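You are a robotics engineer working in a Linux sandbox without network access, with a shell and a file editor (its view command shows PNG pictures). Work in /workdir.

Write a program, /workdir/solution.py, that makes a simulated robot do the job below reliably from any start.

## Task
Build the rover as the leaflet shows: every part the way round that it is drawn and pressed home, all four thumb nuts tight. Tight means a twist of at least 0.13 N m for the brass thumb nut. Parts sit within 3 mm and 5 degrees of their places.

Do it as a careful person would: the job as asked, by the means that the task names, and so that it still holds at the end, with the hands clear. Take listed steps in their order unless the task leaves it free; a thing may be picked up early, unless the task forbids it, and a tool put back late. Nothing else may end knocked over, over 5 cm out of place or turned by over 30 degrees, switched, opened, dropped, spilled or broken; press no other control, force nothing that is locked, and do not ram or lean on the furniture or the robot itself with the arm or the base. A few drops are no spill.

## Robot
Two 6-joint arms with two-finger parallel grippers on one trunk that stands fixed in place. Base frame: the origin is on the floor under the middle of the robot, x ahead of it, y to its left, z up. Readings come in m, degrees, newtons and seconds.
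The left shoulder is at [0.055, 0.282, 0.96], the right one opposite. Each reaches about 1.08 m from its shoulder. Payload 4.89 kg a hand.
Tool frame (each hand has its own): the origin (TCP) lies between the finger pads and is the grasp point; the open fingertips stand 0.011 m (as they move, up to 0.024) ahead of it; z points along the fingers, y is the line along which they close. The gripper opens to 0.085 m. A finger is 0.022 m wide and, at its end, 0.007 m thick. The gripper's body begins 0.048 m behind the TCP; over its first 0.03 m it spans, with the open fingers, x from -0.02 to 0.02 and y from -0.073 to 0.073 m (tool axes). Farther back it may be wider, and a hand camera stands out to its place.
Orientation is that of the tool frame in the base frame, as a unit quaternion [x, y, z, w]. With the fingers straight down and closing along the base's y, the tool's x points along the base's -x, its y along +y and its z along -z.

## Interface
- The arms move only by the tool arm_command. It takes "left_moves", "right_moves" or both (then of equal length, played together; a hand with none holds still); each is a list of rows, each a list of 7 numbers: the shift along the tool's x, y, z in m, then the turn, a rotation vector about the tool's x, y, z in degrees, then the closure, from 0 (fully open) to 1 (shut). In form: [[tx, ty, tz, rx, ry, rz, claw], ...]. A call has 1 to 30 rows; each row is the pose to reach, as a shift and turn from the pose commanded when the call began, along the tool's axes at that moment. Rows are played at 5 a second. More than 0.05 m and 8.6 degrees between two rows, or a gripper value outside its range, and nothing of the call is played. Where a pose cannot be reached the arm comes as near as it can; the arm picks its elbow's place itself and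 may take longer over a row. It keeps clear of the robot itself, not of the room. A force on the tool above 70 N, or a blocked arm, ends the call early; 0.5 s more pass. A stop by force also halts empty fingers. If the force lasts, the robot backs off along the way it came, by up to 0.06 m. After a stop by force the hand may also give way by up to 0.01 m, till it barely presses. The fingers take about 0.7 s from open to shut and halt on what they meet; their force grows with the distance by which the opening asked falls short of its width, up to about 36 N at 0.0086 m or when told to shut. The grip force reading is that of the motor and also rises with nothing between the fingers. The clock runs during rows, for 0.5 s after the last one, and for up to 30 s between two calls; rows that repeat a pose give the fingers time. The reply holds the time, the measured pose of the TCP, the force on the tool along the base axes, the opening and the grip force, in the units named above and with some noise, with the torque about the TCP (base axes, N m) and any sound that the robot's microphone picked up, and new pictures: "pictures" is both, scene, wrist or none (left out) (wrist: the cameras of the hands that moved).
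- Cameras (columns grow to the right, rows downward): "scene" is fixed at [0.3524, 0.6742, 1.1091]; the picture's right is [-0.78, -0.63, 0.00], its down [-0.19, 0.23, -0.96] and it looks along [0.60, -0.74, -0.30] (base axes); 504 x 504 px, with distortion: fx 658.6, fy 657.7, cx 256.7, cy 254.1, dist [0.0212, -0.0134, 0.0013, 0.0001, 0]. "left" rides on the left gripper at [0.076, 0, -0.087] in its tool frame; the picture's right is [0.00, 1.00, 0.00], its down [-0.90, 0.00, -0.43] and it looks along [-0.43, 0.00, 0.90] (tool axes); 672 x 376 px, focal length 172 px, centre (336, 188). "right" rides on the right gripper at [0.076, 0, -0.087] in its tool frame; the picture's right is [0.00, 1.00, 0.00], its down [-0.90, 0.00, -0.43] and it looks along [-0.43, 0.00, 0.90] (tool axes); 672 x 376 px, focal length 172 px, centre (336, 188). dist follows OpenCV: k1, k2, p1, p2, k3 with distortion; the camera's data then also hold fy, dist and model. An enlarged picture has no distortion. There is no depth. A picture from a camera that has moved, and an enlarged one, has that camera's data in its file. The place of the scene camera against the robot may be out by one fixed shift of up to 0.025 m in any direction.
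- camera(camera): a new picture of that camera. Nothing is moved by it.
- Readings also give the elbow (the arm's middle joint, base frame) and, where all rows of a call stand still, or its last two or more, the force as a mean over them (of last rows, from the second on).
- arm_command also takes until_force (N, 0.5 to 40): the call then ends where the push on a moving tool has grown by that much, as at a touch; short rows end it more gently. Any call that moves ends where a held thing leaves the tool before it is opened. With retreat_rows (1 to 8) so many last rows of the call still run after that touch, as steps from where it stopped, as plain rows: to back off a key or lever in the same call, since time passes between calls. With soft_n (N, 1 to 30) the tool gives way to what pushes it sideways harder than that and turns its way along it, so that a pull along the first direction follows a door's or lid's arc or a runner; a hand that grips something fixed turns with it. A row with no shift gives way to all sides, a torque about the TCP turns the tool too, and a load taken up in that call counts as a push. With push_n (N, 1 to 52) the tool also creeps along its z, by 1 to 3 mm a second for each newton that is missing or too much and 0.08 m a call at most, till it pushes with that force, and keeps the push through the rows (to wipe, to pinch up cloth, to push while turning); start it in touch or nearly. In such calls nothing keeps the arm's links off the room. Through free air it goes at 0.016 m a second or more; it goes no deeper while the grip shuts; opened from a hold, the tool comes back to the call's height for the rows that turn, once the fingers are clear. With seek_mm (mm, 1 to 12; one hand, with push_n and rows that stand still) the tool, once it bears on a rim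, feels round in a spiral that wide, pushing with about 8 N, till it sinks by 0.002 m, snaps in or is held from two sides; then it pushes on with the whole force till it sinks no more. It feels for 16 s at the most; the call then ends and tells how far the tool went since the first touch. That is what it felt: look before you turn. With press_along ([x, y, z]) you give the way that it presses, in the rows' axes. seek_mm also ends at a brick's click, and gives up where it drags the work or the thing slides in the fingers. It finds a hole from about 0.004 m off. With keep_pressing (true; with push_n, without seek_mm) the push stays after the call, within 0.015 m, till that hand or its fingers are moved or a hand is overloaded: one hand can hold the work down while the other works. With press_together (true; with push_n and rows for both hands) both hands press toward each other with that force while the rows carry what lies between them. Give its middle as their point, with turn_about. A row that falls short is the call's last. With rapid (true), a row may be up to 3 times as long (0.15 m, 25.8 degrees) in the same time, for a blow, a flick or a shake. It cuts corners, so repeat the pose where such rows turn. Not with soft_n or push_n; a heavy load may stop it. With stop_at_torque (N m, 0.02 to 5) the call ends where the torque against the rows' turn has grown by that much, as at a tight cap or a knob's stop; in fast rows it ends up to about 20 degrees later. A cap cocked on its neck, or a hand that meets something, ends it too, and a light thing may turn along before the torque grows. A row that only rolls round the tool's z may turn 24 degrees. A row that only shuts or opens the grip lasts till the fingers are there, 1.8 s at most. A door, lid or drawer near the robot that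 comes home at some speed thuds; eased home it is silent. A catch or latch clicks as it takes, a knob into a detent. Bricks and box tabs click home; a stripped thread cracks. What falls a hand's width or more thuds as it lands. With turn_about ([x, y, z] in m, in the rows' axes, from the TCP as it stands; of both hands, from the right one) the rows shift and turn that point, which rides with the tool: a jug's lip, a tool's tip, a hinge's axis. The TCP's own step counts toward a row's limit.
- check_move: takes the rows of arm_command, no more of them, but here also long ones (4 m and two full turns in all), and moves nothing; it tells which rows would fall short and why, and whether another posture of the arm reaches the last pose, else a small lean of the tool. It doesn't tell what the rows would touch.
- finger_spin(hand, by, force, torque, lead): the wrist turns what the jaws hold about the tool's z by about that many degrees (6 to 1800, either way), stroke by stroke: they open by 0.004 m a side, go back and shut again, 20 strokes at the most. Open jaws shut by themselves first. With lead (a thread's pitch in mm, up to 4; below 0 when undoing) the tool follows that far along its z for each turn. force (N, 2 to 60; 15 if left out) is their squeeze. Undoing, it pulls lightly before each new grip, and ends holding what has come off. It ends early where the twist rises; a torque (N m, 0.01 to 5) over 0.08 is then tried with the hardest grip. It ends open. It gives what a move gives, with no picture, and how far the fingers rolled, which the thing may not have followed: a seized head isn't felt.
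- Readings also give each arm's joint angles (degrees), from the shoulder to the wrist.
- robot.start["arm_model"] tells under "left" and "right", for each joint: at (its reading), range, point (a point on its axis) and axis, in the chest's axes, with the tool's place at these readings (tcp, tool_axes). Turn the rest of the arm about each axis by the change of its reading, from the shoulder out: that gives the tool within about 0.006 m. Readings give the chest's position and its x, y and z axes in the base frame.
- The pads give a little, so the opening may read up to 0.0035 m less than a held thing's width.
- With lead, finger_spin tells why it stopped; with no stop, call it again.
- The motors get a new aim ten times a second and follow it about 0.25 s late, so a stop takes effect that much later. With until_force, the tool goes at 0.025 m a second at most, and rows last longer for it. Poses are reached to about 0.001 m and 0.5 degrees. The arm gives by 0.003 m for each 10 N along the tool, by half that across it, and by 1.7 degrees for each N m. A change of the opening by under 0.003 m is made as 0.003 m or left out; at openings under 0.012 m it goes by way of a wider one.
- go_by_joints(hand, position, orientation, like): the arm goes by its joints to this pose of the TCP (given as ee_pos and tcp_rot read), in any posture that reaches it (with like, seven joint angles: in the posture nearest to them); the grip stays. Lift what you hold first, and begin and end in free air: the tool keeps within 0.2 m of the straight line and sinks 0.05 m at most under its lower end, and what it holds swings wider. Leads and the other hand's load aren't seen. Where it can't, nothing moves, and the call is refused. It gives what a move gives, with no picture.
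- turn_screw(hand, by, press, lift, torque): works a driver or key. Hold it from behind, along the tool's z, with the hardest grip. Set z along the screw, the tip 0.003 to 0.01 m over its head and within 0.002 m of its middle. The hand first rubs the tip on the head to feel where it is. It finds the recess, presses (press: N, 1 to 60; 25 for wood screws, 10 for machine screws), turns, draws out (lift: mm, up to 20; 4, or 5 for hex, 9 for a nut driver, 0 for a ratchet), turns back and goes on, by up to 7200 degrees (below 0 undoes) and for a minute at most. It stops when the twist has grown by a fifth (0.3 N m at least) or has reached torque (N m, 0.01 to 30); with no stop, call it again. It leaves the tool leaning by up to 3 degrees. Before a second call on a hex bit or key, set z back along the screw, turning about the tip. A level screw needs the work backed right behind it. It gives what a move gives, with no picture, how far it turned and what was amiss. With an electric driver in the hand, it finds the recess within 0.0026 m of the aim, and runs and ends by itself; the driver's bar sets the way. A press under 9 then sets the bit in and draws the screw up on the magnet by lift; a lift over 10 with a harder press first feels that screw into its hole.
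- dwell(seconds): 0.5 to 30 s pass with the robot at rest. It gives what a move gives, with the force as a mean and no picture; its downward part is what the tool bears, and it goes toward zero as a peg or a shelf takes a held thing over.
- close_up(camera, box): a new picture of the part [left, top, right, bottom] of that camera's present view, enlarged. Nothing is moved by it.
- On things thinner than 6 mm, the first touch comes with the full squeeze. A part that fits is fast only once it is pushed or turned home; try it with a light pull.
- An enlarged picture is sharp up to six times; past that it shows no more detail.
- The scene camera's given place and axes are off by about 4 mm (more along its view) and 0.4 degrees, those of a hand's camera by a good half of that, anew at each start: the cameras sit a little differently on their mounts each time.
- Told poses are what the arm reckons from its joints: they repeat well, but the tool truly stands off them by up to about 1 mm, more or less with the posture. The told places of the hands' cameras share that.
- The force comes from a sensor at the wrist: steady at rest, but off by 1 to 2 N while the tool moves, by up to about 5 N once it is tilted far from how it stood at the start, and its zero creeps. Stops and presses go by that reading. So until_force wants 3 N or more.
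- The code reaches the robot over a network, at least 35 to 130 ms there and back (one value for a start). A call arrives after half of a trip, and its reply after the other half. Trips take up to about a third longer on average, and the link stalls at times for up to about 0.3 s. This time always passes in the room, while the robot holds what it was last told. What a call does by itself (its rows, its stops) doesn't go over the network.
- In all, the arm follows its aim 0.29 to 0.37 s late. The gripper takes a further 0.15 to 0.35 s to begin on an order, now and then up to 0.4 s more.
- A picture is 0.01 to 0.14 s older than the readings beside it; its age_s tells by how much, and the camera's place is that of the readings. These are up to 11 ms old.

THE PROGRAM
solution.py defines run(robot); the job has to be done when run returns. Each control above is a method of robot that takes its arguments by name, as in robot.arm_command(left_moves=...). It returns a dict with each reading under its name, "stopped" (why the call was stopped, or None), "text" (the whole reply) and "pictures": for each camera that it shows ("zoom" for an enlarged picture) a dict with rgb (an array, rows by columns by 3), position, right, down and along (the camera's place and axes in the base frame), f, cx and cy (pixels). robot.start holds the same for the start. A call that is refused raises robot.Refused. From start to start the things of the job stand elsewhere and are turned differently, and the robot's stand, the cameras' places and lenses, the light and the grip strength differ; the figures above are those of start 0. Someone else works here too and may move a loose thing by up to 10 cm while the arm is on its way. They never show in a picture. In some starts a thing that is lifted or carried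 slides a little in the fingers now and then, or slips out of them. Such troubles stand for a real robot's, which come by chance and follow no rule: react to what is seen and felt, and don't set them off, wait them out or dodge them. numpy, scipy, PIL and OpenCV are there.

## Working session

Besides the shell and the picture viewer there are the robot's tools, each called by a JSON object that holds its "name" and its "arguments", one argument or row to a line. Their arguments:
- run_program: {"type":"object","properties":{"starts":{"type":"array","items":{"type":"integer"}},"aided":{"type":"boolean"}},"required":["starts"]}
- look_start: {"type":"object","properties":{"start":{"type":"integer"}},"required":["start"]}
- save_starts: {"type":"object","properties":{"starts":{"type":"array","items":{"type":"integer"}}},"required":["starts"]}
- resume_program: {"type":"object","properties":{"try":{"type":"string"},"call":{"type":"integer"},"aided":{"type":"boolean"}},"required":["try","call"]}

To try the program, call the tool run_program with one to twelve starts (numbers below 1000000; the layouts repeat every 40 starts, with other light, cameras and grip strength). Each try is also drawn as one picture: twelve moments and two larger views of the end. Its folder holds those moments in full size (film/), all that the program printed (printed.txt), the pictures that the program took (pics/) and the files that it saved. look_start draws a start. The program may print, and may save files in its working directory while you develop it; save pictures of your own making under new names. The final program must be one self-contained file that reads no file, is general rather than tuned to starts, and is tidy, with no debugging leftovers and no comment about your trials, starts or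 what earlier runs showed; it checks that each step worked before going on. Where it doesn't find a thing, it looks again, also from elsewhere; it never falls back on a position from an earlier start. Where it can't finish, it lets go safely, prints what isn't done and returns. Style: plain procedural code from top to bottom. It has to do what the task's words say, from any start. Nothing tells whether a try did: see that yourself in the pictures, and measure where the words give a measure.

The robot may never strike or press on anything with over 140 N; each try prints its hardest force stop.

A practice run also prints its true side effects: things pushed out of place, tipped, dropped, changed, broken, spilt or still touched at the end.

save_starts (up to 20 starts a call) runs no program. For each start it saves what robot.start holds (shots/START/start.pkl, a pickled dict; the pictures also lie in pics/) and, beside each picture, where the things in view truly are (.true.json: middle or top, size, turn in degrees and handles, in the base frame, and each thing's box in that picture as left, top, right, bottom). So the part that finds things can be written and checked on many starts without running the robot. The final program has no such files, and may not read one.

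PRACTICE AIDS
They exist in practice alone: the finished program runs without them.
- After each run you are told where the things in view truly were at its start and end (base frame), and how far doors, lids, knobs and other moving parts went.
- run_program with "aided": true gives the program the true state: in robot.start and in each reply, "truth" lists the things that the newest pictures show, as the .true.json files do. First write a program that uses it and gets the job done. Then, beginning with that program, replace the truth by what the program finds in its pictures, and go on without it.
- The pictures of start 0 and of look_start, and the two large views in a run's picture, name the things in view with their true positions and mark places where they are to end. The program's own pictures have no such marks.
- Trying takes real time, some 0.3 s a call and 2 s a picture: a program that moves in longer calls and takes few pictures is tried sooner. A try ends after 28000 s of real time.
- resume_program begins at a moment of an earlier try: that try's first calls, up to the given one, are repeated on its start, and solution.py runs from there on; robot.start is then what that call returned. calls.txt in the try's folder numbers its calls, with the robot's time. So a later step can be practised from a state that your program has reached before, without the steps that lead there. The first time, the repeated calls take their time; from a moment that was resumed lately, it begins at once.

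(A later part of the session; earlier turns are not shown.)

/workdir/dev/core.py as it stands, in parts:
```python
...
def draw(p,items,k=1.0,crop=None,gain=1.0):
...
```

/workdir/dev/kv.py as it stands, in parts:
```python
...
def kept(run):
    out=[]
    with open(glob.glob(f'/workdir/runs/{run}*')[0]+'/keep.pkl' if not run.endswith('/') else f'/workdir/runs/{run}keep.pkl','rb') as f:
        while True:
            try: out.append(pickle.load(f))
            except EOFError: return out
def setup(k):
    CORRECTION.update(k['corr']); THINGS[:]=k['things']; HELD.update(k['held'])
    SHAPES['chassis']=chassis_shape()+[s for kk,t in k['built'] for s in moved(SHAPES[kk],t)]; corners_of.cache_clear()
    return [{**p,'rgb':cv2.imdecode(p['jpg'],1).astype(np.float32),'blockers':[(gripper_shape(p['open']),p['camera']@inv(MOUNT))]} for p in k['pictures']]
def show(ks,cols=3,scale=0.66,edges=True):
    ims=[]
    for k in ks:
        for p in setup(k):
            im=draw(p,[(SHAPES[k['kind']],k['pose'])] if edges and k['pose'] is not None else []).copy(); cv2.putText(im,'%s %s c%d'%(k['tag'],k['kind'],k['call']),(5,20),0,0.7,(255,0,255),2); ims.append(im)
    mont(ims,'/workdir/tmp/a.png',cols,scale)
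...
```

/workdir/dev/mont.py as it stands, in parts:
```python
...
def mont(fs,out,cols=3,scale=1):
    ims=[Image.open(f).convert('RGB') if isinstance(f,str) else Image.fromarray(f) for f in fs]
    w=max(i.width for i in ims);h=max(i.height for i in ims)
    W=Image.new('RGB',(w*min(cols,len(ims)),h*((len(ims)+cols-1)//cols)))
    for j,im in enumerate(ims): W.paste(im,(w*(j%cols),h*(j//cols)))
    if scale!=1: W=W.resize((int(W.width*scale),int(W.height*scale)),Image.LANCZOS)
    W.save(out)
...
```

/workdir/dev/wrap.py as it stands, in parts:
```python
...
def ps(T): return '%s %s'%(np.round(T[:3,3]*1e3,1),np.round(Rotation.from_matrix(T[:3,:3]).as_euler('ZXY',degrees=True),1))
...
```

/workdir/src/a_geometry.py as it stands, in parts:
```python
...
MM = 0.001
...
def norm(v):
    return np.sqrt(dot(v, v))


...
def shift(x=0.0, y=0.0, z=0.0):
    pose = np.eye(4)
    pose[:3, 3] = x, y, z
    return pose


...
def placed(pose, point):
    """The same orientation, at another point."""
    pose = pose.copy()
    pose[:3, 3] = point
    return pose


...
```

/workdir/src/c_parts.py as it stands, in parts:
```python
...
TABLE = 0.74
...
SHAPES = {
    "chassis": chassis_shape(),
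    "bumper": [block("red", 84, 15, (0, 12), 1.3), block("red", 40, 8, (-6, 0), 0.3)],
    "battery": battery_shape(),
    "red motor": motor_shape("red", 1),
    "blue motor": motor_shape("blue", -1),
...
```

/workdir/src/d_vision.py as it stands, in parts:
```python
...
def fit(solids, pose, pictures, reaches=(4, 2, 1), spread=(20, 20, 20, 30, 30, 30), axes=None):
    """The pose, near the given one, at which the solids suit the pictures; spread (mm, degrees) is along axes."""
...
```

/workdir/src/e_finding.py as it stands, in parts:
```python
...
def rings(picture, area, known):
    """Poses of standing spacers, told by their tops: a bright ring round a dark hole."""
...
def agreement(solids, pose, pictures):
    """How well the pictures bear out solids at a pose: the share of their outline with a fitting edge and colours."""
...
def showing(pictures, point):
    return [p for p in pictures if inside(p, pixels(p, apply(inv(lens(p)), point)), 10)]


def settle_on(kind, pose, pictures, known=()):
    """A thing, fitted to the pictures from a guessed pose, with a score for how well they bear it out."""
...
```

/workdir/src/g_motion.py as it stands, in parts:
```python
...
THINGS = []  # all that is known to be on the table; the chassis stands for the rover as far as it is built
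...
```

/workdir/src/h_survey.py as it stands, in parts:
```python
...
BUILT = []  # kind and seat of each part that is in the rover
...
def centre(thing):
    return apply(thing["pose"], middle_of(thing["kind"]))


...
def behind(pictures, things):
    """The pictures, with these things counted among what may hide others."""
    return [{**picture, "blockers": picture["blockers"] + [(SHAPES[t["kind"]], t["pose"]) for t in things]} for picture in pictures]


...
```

View /workdir/tmp/a.png

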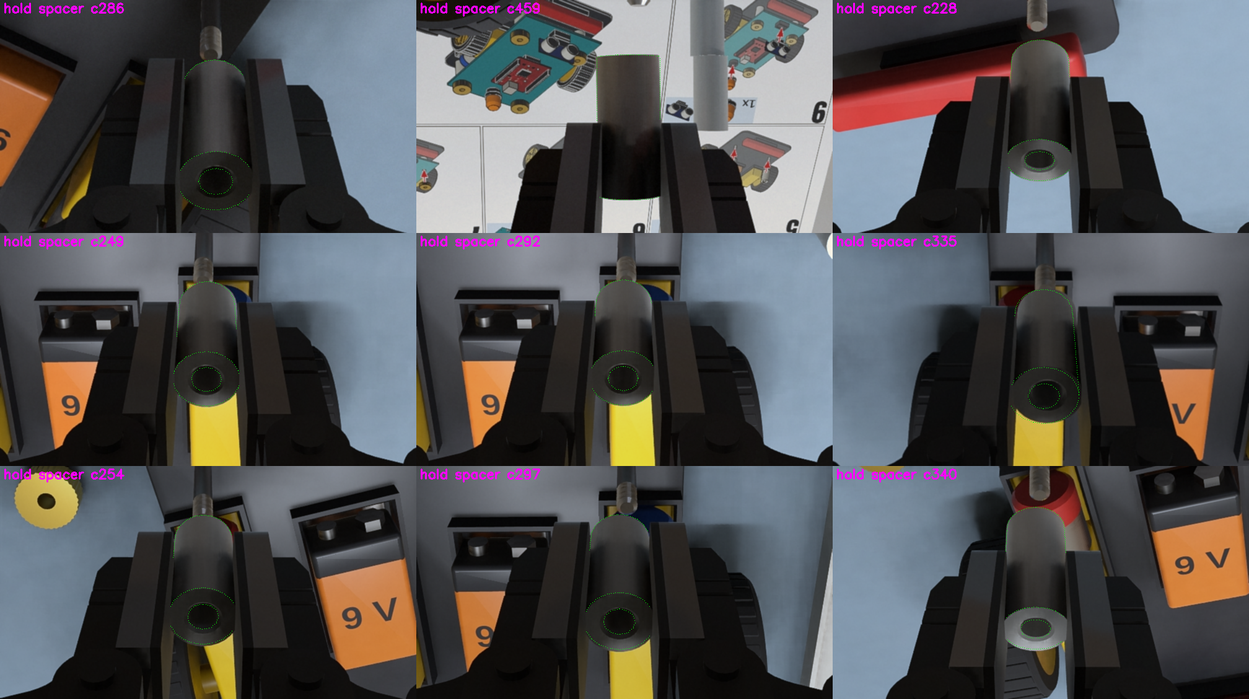

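```bash
cd /workdir; sed -n '/MARK red motor/,/MARK blue motor/p' runs/022_start2/log.txt | cut -c1-200 | tail -14; sed -n '/MARK blue motor/,/pick spacer/p' runs/022_start2/log.txt | grep -E "rover|went|lined|hold|pinch|arm_co" | cut -c1-170; echo;  sed -n '/MARK wheel cpu/,/pick spacer/p' runs/022_start6/log.txt | grep -E "rover|went|lined|hold|examine|plan" | cut -c1-170; cat tmp/p_even.txt tmp/p_odd.txt | grep -v "^{" | sort -n | sed 's/([0-9/]*)//g' | grep -E "NONE|LOOP|STUCK"| cut -c1-220; cat tmp/p_even.txt tmp/p_odd.txt | wc -l
```

```text
 202 c141 === MARK held cpu 47 real 352
 206 c143 hold blue motor [-0.6 -1.1 -0.2] [ 0.2 -0.3 -0.4] 0.75 slid [-0.6 -1.1 -0.2] [ 0.2 -0.3 -0.5] 0.75
 206 c144 rover [785.5  86.5 739.8] [-90.6  -0.   -0. ] 0.66
 209 c146 hold blue motor [-0.7 -1.1 -0.4] [ 0.  -0.3 -0.4] 0.72 slid [-0.6 -1.1 -0.6] [ 0.2 -0.4 -0.7] 0.74
 209 c147 rover [785.4  86.5 739.9] [-90.6  -0.   -0. ] 0.68
 209 c147 lined up [-0.24 -0.58 10.64]
 211 c148   > arm_co {'right_moves': 5, 'until_force': 12} F[-0.3, -0.5, 3.6] T[0.03, 0.05, 0.0] o19.2 
 211 c148 went in [ 0.68 -0.05  1.44] [-0.3, -0.5, 3.6]
 213 c149   > arm_co {'right_moves': 6, 'push_n': 35, 'press_along': [-0.27, 0.01, 0.96]} F[-6.9, -5.9, 34.1] T[-0.28, 0.49, 0.01] o19.2 heard: snap
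 213 c149 pressed [0.22 0.15 0.54] [-6.9, -5.9, 34.1]
 215 c150   > arm_co {'right_moves': 1} F[-0.6, 0.2, 0.4] T[-0.04, -0.05, -0.02] o28.3 heard: pop
 217 c152 rover [786.5  86.5 740. ] [-90.7   0.    0.1] 0.62
 217 c153 seated [0.1 0.1 1.7] [ 0.  -0.8  0.8] 0.77
 218 c154 === MARK blue motor cpu 48 real 387
 232 c161   > arm_co {'left_moves': 8, 'until_force': 6} F[-0.2, 0.1, 0.1] T[0.01, -0.05, 0.02] o70.3 
 238 c166 hold wheel [-0.2 -0.3 -0.4] [-0.1 -0.   0.2] 0.76 slid [-0.  -0.3 -0.8] [-0.1 -0.  -0. ] 0.76
 238 c167 rover [785.1  86.  740.1] [-91.  -0.  -0.] 0.58
 241 c169 hold wheel [-0.1 -0.3 -0.2] [-0.1  0.   0.1] 0.80 slid [-0.  -0.3 -0.3] [-0.1 -0.   0. ] 0.80
 241 c170 rover [785.5  86.3 740.4] [-90.9  -0.   -0. ] 0.20
 241 c170 lined up [-0.27 -0.05 15.93]
 243 c171   > arm_co {'left_moves': 5, 'until_force': 12} F[0.5, 0.1, -0.6] T[-0.04, 0.01, 0.02] o55.6 
 243 c172 rover [785.2  81.2 740.5] [-91.5   0.    0. ] 0.40
 243 c172 went in [ 0.08 -0.47  4.91] [0.5, 0.1, -0.6]
 250 c177 rover [784.9  80.6 740.3] [-91.7  -0.3   0.2] 0.49
 253 c178   > arm_co {'left_moves': 10, 'until_force': 8} F[-0.3, 0.0, -0.1] T[-0.02, -0.05, 0.02] o56.4 
 253 c178 pinch at [-0.  -0.5 -0.3] [-0.2  0.1 -0. ]
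 259 c179   > arm_co {'left_moves': 1} F[-0.2, 0.3, -0.4] T[-0.04, -0.04, 0.01] o44.9 heard: snap
 259 c179 pinched 44.9 31.6
 261 c180 pinched 44.9 32.1
 264 c183 rover [784.3  82.5 740.6] [-92.1  -0.3   0.2] 0.49
 277 c192   > arm_co {'right_moves': 8, 'until_force': 6} F[-0.2, 0.2, 0.7] T[-0.03, -0.03, -0.01] o70.3 
 284 c197 hold wheel [ 0.4  0.5 -0.3] [-0.1 -0.   0.1] 0.67 slid [ 0.5  0.5 -0.4] [-0.1 -0.   0. ] 0.67
 284 c198 rover [785.3  83.  740.2] [-91.8   0.    0. ] 0.47
 287 c200 hold wheel [ 0.6  0.6 -0.2] [-0.1 -0.   0.1] 0.71 slid [ 0.6  0.6 -0.3] [-0. -0.  0.] 0.71
 287 c201 rover [785.7  82.7 740.1] [-92.2   0.    0. ] 0.48
 287 c201 lined up [-0.26  0.06 15.68]
 289 c202   > arm_co {'right_moves': 5, 'until_force': 12} F[-0.6, -0.7, 0.7] T[0.05, 0.01, -0.01] o55.6 
 289 c203 rover [785.6  83.8 740.1] [-92.  -0.  -0.] 0.50
 289 c203 went in [-0.12 -0.45  1.44] [-0.6, -0.7, 0.7]
 296 c208 rover [785.2  83.7 740.1] [-91.9  -0.1  -0.1] 0.47
 299 c209   > arm_co {'right_moves': 9, 'until_force': 8} F[0.0, -0.1, 0.5] T[0.03, 0.03, 0.0] o56.4 
 299 c209 pinch at [ 0.1  0.6 -0.2] [ 0.  -0.1  0. ]
 304 c210   > arm_co {'right_moves': 1} F[0.4, 0.2, 3.3] T[-0.05, 0.06, -0.02] o44.4 heard: snap
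 304 c210 pinched 44.4 31.8
 306 c211 pinched 44.4 31.7
 309 c214 rover [784.9  83.9 740.5] [-91.7  -0.1  -0.1] 0.51

 261 c189 examine wheel [ 753.7 -321.6  774.6] [-101.9   88.5  102.6] -> [ 753.6 -322.5  773. ] [ 0.9 90.   0. ] [0.55]
 261 c189 plan right 3.1 12 tilts [0, 0] [-0.  14.9 -0. ] [ 90.   0. -90.]
 274 c197 hold wheel [-0.5 -1.6 -0.6] [ 0.1 -0.   0.3] 0.57 slid [-0.3 -1.6 -1. ] [ 0.1 -0.   0.1] 0.59
 274 c198 rover [774.6 -33.9 741.7] [-89.2   0.    0. ] 0.35
 277 c200 hold wheel [-0.4 -1.6 -0.6] [0.1 0.  0.4] 0.57 slid [-0.1 -1.6 -1.1] [ 0.1 -0.   0.1] 0.57
 277 c201 rover [775.3 -33.9 741.5] [-90.1  -0.    0. ] 0.33
 277 c201 lined up [-0.57  0.67 16.29]
 280 c203 rover [776.5 -24.7 741. ] [-90.   0.  -0.] 0.45
 280 c203 went in [-0.44 -0.93  8.9 ] [0.2, -1.1, -1.0]
 281 c205 hold wheel [-0.5 -1.5 -0.6] [0.1 0.  0.4] 0.60 slid [-0.2 -1.5 -1.1] [ 0.1 -0.   0.2] 0.60
 281 c206 rover [776.2 -24.5 740.2] [-90.1   0.    0. ] 0.47
 283 c208 rover [776.  -20.5 739.8] [-89.8  -0.   -0. ] 0.47
 283 c208 went in [-0.16 -0.72  3.77] [0.1, -0.5, -0.2]
 290 c213 rover [775.1 -20.8 740.1] [-89.7  -0.   -0.1] 0.48
 303 c219 rover [775.7 -23.  740. ] [-89.8  -0.   -0.1] 0.49
 309 c225 examine spacer [893.3  96.5 761.1] [ 4.1 -0.1 -0. ] -> [893.8  98.2 757.9] [ 8.4  0.  -0. ] [0.49 0.48 0.48]
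 309 c225 plan left 3.3 121 tilts [15, 15] [  0.   -2.2 -23. ] [ 90.   0. -15.]
3: site 3.0 r6.9 [773.  32.] y90 |bat L6 |bum R3 |red L4 |blu R4 |whe L3 R4 |spa L3 L2 L3 L4 |dec L3 |nut R2 R3 R2 R4 |boa R3 |sen NONE |lam NONE 70s
5: site 2.4 r6.4 [779. -25.] y0 |bat L6 |bum R3 |red L4 |blu R4 |whe L3 R3 |spa L2 L3 L3 L3 |dec L3 |nut R3 R2 R4 R4 |boa R3 |sen NONE |lam R8 64s
7: site 4.2 l8.4 [826.  61.] y0 |bat L4 |bum R19> L7 |red L4 |blu R15> L4 |whe L3 R3 |spa L2 L5 L3 L5 |dec L4 |nut R13> R2 R3 R3 L3 |boa R3 |sen NONE |lam R16> R6 86s
14: site 4.0 l8.7 [825.  53.] y-15 |bat L4 |bum R19> R7 |red L13> L4 |blu R5 |whe L3 R3 |spa L3 L3 L3 L3 |dec L6 |nut R2 R5 R4 R4 |boa R3 |sen R7 |lam NONE 61s
15: site 7.5 CHASSIS STUCK |bat L7 |bum NONE |red L6 |blu L4 |whe L4 R5 |spa L3 L3 L4 L5 |dec L5 |nut R3 R3 R13> L4 NONE |boa R3 |sen R7 |lam R18> L6 49s
23: site 2.2 l6.0 [705.  95.] y90 |bat L5 |bum R3 |red L4 |blu R3 |whe L3 R3 |spa L2 L2 L3 L3 |dec L3 |nut R2 R3 R3 R5 |boa R2 |sen R6 |lam NONE 65s
25: site 3.4 l7.3 [793.  81.] y75 |bat L4 |bum R5 |red L4 |blu R4 |whe L3 R4 |spa L3 L2 L8 L3 |dec L3 |nut R4 R3 R14> L2 R3 |boa R2 |sen NONE |lam R8 62s
26: site 3.4 l7.0 [794.  53.] y-15 |bat L4 |bum R18> R7 |red L4 |blu L5 |whe R3 L3 |spa L3 L3 L2 L10 |dec L3 |nut R5 R4 R4 R4 |boa R3 |sen NONE |lam R8 58s
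30: site 6.8 CHASSIS STUCK |bat L7 |bum R19> R7 |red L6 |blu R5 |whe L4 R5 |spa L2 L3 L3 L5 |dec L5 |nut R4 R4 R15> L4 NONE |boa R4 |sen NONE |lam R9 113s
31: site 3.2 l6.7 [753.  72.] y0 |bat L5 |bum NONE |red L4 |blu R4 |whe L3 R3 |spa L2 L2 L2 L3 |dec L2 |nut R2 R4 R3 R3 |boa R5 |sen R14> R6 |lam NONE 155s
32: site 5.0 l9.2 [824.  61.] y90 |bat L6 |bum L19> L7 |red L4 |blu L3 |whe L3 R5 |spa L3 L3 L3 L10 |dec L3 |nut R2 R4 L3 L3 |boa R4 |sen R14> R6 |lam NONE 122s
33: site 3.9 r8.1 [824. -10.] y0 |bat L6 |bum R19> R7 |red L5 |blu R4 |whe R3 L4 |spa L4 L2 L3 L3 |dec NONE |nut R5 R4 R3 R3 |boa R3 |sen R16> L6 |lam R16> R6 115s
35: site 3.6 CHASSIS STUCK |bat L6 |bum R28> R18> R6 |red L4 |blu R5 |whe L4 R7 |spa L2 L3 L4 L4 |dec NONE |nut L3 R4 R13> L3 NONE |boa R7 |sen NONE |lam R8 137s
36: site 5.4 CHASSIS STUCK |bat L15> R7 |bum R3 |red R6 |blu R4 |whe L6 R4 |spa L4 L4 L7 R5 |dec NONE |nut R3 R3 NONE NONE |boa R4 |sen NONE |lam R9 77s
39: site 3.5 l7.0 [778. 100.] y0 |bat L4 |bum R20> L7 |red L4 |blu R4 |whe L3 R3 |spa L2 L2 L2 L3 |dec L2 |nut R2 R3 R6 R4 |boa R3 |sen NONE |lam R15> R6 130s
42
```

```bash
cd /workdir/dev; cat > t6.py <<'E'
from kv import *
K=[k for k in kept('022_start2/') if k['call'] in (152,153,214,215)]+[k for k in kept('022_start4/') if k['call'] in (183,214,215)]+[k for k in kept('022_start6/') if k['call'] in (203,208)]
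show(K,3,0.62)
E
python t6.py
```

```text
(no output)
```

View /workdir/tmp/a.png

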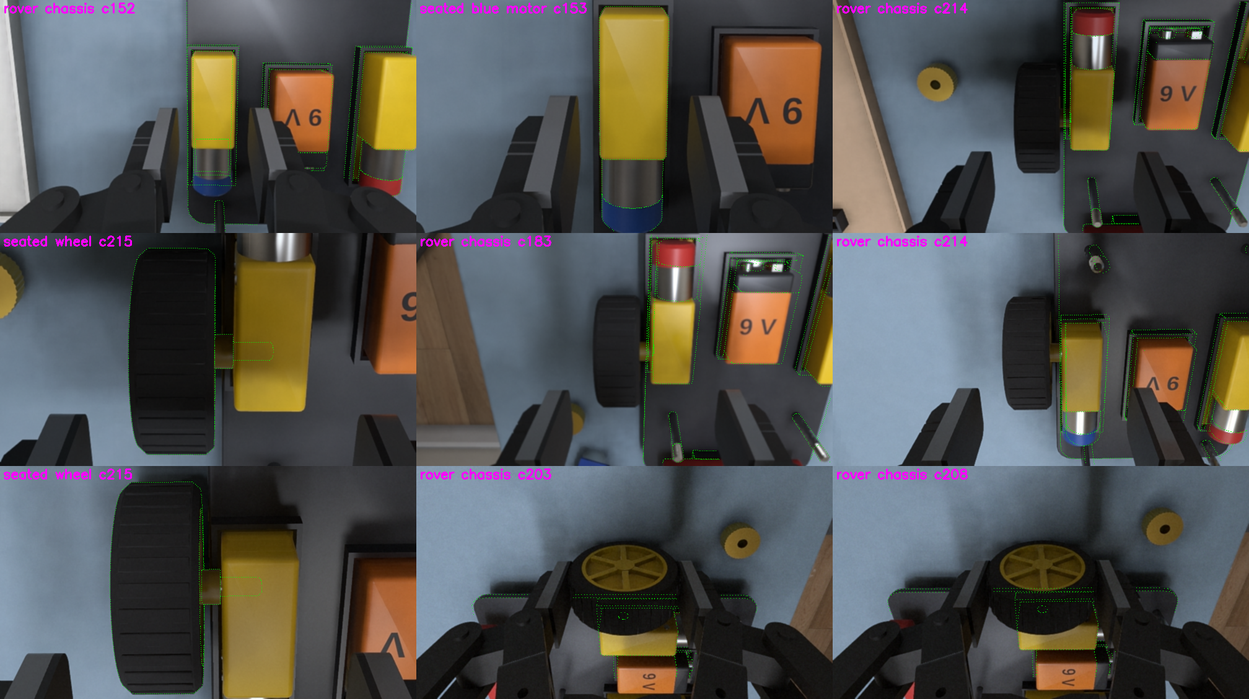

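```bash
cd /workdir; grep -E "stock|examine spacer|put down|TROUBLE" runs/022_start34/log.txt | cut -c1-200 | tail -28; cd dev; cat > t7.py <<'E'
from kv import *
rng=np.random.default_rng(0)
for r in ('022_start2/','022_start4/','022_start6/'):
  for k in kept(r):
    if k['tag']=='rover' and k['call']<260 and k['call']%2==0:
        P=behind(setup(k),k['others']); S=SHAPES['chassis']; t0=time.time()
        def f(T,reaches=(6,3,1.5,1)):
            T=fit(S,placed(T,[*T[:2,3],TABLE]),P,reaches,(5,5,0.4,0.15,0.15,3)); return agreement(S,T,P),T
        a=[f(shift(x*MM,y*MM)@k['prior']) for x,y in ((0,0),(3,0),(-3,0),(0,3),(0,-3))]
        b=max(a,key=lambda e:e[0])
        w=[f(shift(*rng.uniform(-.06,.06,2))@k['prior']) for _ in range(5)]
        print(k['call'],len(k['built']),'%.2f'%agreement(S,k['pose'],P),np.round([e[0] for e in a],2),np.round((b[1]-k['pose'])[:3,3]*1e3,1),'wrong',np.round([e[0] for e in w if norm((e[1]-b[1])[:3,3])>.003],2),'%.1fs'%(time.time()-t0))
E
python t7.py
```

```text
 190 c140 stock tan 43 lea 29 whi 23 cha 100 dec 48 whe 51 whe 45 red 44 blu 51 boa 30 sen 43 lam 35 nut 47 nut 44 nut 42 nut 41 spa 39 spa 36 spa 36 spa 36 bum 55
 389 c278 examine spacer [756.8 171.6 757.3] [-16.2  -0.   -0.8] -> [757.8 173.1 753.9] [-16.9   0.   -0. ] [0.42 0.42 0.42]
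 429 c286 TROUBLE the spacer has turned in the fingers
 435 c288 put down [-0.7  0.4 -0.1] [-0.  0.  0.]
 445 c317 rover in stock [609.6  27.7 740.3] [-0.4 -0.   0. ] [0.29 0.28]
 445 c317 stock tan 43 lea 29 whi 23 cha 100 boa 30 sen 43 lam 35 nut 47 nut 44 nut 42 nut 41 spa 36 spa 36 dec 35 spa 32
 462 c321 examine spacer [604.7 367.  760.7] [-8.  -0.2  1.4] -> [604.1 367.7 759.1] [ 4.8  0.  -0. ] [0.49 0.49 0.49]
 500 c329 TROUBLE the spacer has turned in the fingers
 504 c331 put down [ 0.6 -0.  28. ] [-0.  0.  0.]
 514 c360 rover in stock [610.1  27.9 740.3] [-0.7 -0.   0. ] [0.26 0.25]
 514 c360 stock tan 43 lea 29 whi 23 cha 100 boa 30 sen 43 lam 35 nut 47 nut 44 nut 42 nut 41 spa 36 dec 35 spa 32
 528 c364 examine spacer [542.2 400.6 760.9] [24.  -0.5 -1. ] -> [540.9 400.9 759. ] [-8.7  0.  -0. ] [0.49 0.49 0.49]
 562 c372 TROUBLE the spacer has turned in the fingers
 565 c373 TROUBLE the arm did not get there
 568 c375 put down [ 1.7 -0.1 45.8] [-0.  0.  0.]
 578 c404 rover in stock [610.3  30.2 740. ] [0.3 0.  0. ] [0.18 0.19]
 578 c404 stock tan 43 lea 29 whi 23 cha 100 boa 30 sen 43 nut 47 nut 44 nut 42 nut 41 dec 35 spa 32 lam 43 spa 32
 595 c408 examine spacer [490.9 372.9 760.8] [-2.3  1.   2.9] -> [490.  372.5 759.3] [-0.7 -0.   0. ] [0.48 0.48 0.48]
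 629 c416 TROUBLE the spacer has turned in the fingers
 634 c418 put down [ 2.1 -0.3 43.8] [-0.  0.  0.]
 644 c447 rover in stock [609.7  27.8 740. ] [-0.6 -0.   0. ] [0.25 0.26]
 644 c447 stock tan 43 lea 29 whi 23 cha 100 boa 30 sen 43 nut 47 nut 44 nut 42 nut 41 dec 35 lam 43 spa 31
 658 c451 examine spacer [682.4  94.9 747.4] [ 6.6 71.7 86.8] -> [682.7  96.6 746.4] [ 5.1 76.1 87.9] [0.36 0.34 0.36]
 689 c459 TROUBLE the spacer has turned in the fingers
 693 c461 put down [ 0.  -0.8 34.6] [-0.  0.  0.]
 704 c490 rover in stock [610.   27.9 740. ] [-0.7 -0.   0. ] [0.25 0.25]
 704 c490 stock tan 43 lea 29 whi 23 cha 100 boa 30 sen 43 nut 47 nut 44 nut 42 nut 41 dec 35 lam 43
 734 c502 TROUBLE the spacer was not found
72 0 0.62 [0.63 0.62 0.62 0.62 0.62] [ 0. -0.  0.] wrong [0.06 0.01 0.03 0.06 0.03] 0.8s
80 0 0.60 [0.6  0.6  0.61 0.6  0.6 ] [-0.  0. -0.] wrong [0.02 0.01 0.05 0.1  0.03] 0.8s
98 1 0.53 [0.52 0.52 0.53 0.52 0.52] [-0.  0. -0.] wrong [0.03 0.04 0.03 0.03 0.02] 0.7s
106 1 0.58 [0.57 0.58 0.57 0.58 0.57] [ 0. -0.  0.] wrong [0.03 0.04 0.17 0.03 0.02] 0.8s
124 2 0.60 [0.6 0.6 0.6 0.6 0.6] [-0.  0. -0.] wrong [0.04 0.04 0.03 0.04 0.04] 0.8s
144 3 0.66 [0.66 0.66 0.66 0.66 0.66] [-0. -0. -0.] wrong [0.03 0.02 0.04 0.02 0.02] 0.9s
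152 3 0.62 [0.62 0.62 0.62 0.62 0.62] [-0.  0. -0.] wrong [0.03 0.03 0.06 0.01 0.05] 1.0s
170 4 0.20 [0.49 0.5  0.47 0.5  0.49] [ 0.7 -1.6 -0. ] wrong [0.03 0.02 0.02 0.01] 1.0s
172 4 0.40 [0.37 0.37 0.38 0.17 0.38] [-0.1 -0.3 -0.3] wrong [0.04 0.03 0.02 0.01 0.02] 1.0s
198 5 0.47 [0.48 0.48 0.48 0.48 0.31] [ 0.1  0.1 -0.2] wrong [0.01 0.   0.01 0.02 0.  ] 1.0s
208 5 0.47 [0.47 0.47 0.47 0.47 0.47] [-0.  0. -0.] wrong [0.02 0.04 0.13 0.03 0.04] 1.1s
214 5 0.50 [0.51 0.49 0.5  0.49 0.49] [ 0.  0. -0.] wrong [0.02 0.02 0.07 0.02 0.02] 1.3s
72 0 0.53 [0.53 0.53 0.53 0.53 0.54] [-0.  0.  0.] wrong [0.04 0.02 0.04 0.03 0.06] 0.8s
80 0 0.55 [0.54 0.54 0.54 0.54 0.54] [ 0.  0. -0.] wrong [0.03 0.07 0.03 0.01] 1.0s
98 1 0.48 [0.48 0.48 0.48 0.48 0.48] [-0. -0.  0.] wrong [0.28 0.03 0.02 0.03 0.02] 0.7s
106 1 0.59 [0.6  0.59 0.59 0.6  0.59] [-0.  0.  0.] wrong [0.04 0.05 0.03 0.03 0.02] 0.9s
124 2 0.48 [0.48 0.48 0.48 0.48 0.48] [-0.  -0.   0.1] wrong [0.03 0.05 0.03 0.03 0.03] 0.9s
144 3 0.65 [0.65 0.65 0.65 0.65 0.65] [ 0. -0.  0.] wrong [0.02 0.02 0.02 0.03 0.02] 1.0s
152 3 0.58 [0.58 0.59 0.59 0.59 0.59] [ 0. -0.  0.] wrong [0.02 0.04 0.02 0.06 0.22] 1.0s
170 4 0.41 [0.42 0.42 0.42 0.43 0.41] [-0.  0.  0.] wrong [0.02 0.02 0.06 0.01 0.06] 0.7s
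172 4 0.40 [0.42 0.43 0.43 0.43 0.42] [ 0.4  0.2 -0.4] wrong [0.02 0.03 0.05 0.03 0.09] 0.7s
198 5 0.65 [0.65 0.66 0.65 0.65 0.65] [ 0.   0.  -0.1] wrong [0.02 0.   0.   0.03 0.02] 1.0s
208 5 0.56 [0.56 0.57 0.56 0.56 0.56] [-0.  0. -0.] wrong [0.02 0.02 0.02 0.07 0.02] 1.1s
214 5 0.20 [0.6 0.6 0.6 0.6 0.6] [ 2.4 -0.3  0.6] wrong [0.06 0.11 0.04 0.05 0.04] 1.0s
72 0 0.64 [0.64 0.64 0.64 0.64 0.64] [-0.  0.  0.] wrong [0.05 0.14 0.03 0.04 0.02] 0.7s
80 0 0.59 [0.6  0.59 0.6  0.6  0.6 ] [ 0. -0.  0.] wrong [0.04 0.01 0.06 0.01 0.05] 0.7s
98 1 0.54 [0.54 0.54 0.54 0.54 0.54] [ 0. -0.  0.] wrong [0.04 0.03 0.06 0.06 0.07] 0.6s
106 1 0.54 [0.54 0.54 0.54 0.54 0.54] [ 0. -0.  0.] wrong [0.02 0.04 0.03 0.06 0.02] 0.8s
124 2 0.62 [0.62 0.62 0.62 0.62 0.62] [ 0.  -0.   0.1] wrong [0.05 0.12 0.03 0.01 0.03] 1.0s
144 3 0.65 [0.65 0.64 0.65 0.65 0.65] [-0. -0. -0.] wrong [0.03 0.07 0.03 0.02 0.02] 1.2s
152 3 0.62 [0.62 0.62 0.62 0.62 0.62] [-0. -0. -0.] wrong [0.04 0.06 0.04 0.05 0.03] 1.2s
170 4 0.58 [0.6  0.6  0.59 0.59 0.59] [ 0.  -0.1 -0.1] wrong [0.02 0.03 0.02 0.02 0.02] 0.8s
172 4 0.56 [0.56 0.56 0.56 0.56 0.56] [-0.1 -0.1 -0.1] wrong [0.11 0.01 0.02 0.03 0.03] 0.7s
198 5 0.34 [0.41 0.42 0.41 0.52 0.11] [ 1.4  2.2 -1.6] wrong [0.02 0.03 0.01 0.07 0.03] 0.8s
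206 5 0.49 [0.48 0.47 0.48 0.48 0.47] [-0.   0.2 -0.2] wrong [0.02 0.03 0.03 0.02 0.07] 0.9s
208 5 0.49 [0.49 0.49 0.49 0.5  0.5 ] [ 0.  0. -0.] wrong [0.02 0.03 0.03 0.02 0.03] 1.1s
234 6 0.58 [0.58 0.58 0.58 0.58 0.58] [0. 0. 0.] wrong [0.01 0.12 0.02 0.02 0.01] 1.6s
240 6 0.58 [0.58 0.58 0.58 0.58 0.58] [-0. -0. -0.] wrong [0.15 0.04 0.04 0.02 0.23] 1.3s
```

```bash
cd /workdir/dev; cat > t8.py <<'E'
from kv import *
k=[k for k in kept('022_start34/') if k['tag']=='stock' and k['call']==317][0]
P=setup(k); BUILT[:]=k['built']
T=shift(.758,.099,.754); V=showing(P,T[:3,3]); print(len(V),[round(agreement(SHAPES['spacer'],T,[v]),2) for v in V], settle_on('spacer',T,P)['score'])
area=(np.array([.63,.04,.755]),np.array([.22,.48]))
for v in V: print([np.round(r[:3,3]*1e3) for r in rings(v,area,THINGS) if norm(r[:3,3]-T[:3,3])<.03])
for t in k['earlier']: print(t['kind'],ps(t['pose']),round(t['score'],2),round(agreement(SHAPES[t['kind']],t['pose'],showing(P,centre(t))),2))
mont([draw(v,[(SHAPES['spacer'],T)],3,40) for v in V],'/workdir/tmp/a.png',3,1)
E
python t8.py
```

```text
3 [np.float64(0.08), np.float64(0.09), np.float64(0.12)] 0.28234083243725283
[array([757.,  98., 754.])]
[array([756.,  98., 754.])]
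[array([758., 100., 754.])]
deck [712.3 313.  757.8] [-167.95    0.04   -0.81] 0.48 0.29
board [ 592.2 -357.9  751.3] [108.59   0.1  -30.59] 0.3 0.28
sensor [506.7 -58.4 749. ] [-143.11  -88.41    1.2 ] 0.43 0.41
lamp [ 722.4 -366.5  739. ] [110.84  84.38 175.07] 0.35 0.5
nut [ 669.  -216.3  749. ] [-3.45  0.95 -4.92] 0.47 0.44
nut [ 718.5 -247.7  748.3] [-4.99  0.13  0.79] 0.44 0.47
nut [ 750.5 -303.4  747.6] [-20.18  -0.73   1.02] 0.42 0.43
nut [ 716.6 -129.5  748.7] [-0.29  8.96  0.04] 0.41 0.38
spacer [491.6 372.4 761.2] [18.28 -0.18  0.04] 0.36 0.24
spacer [542.2 400.6 760.9] [23.97 -0.45 -0.97] 0.36 0.26
spacer [604.7 367.  760.7] [-8.02 -0.23  1.36] 0.36 0.3
spacer [756.7  99.3 754. ] [-89.54  -0.03 179.77] 1.0 0.09
```

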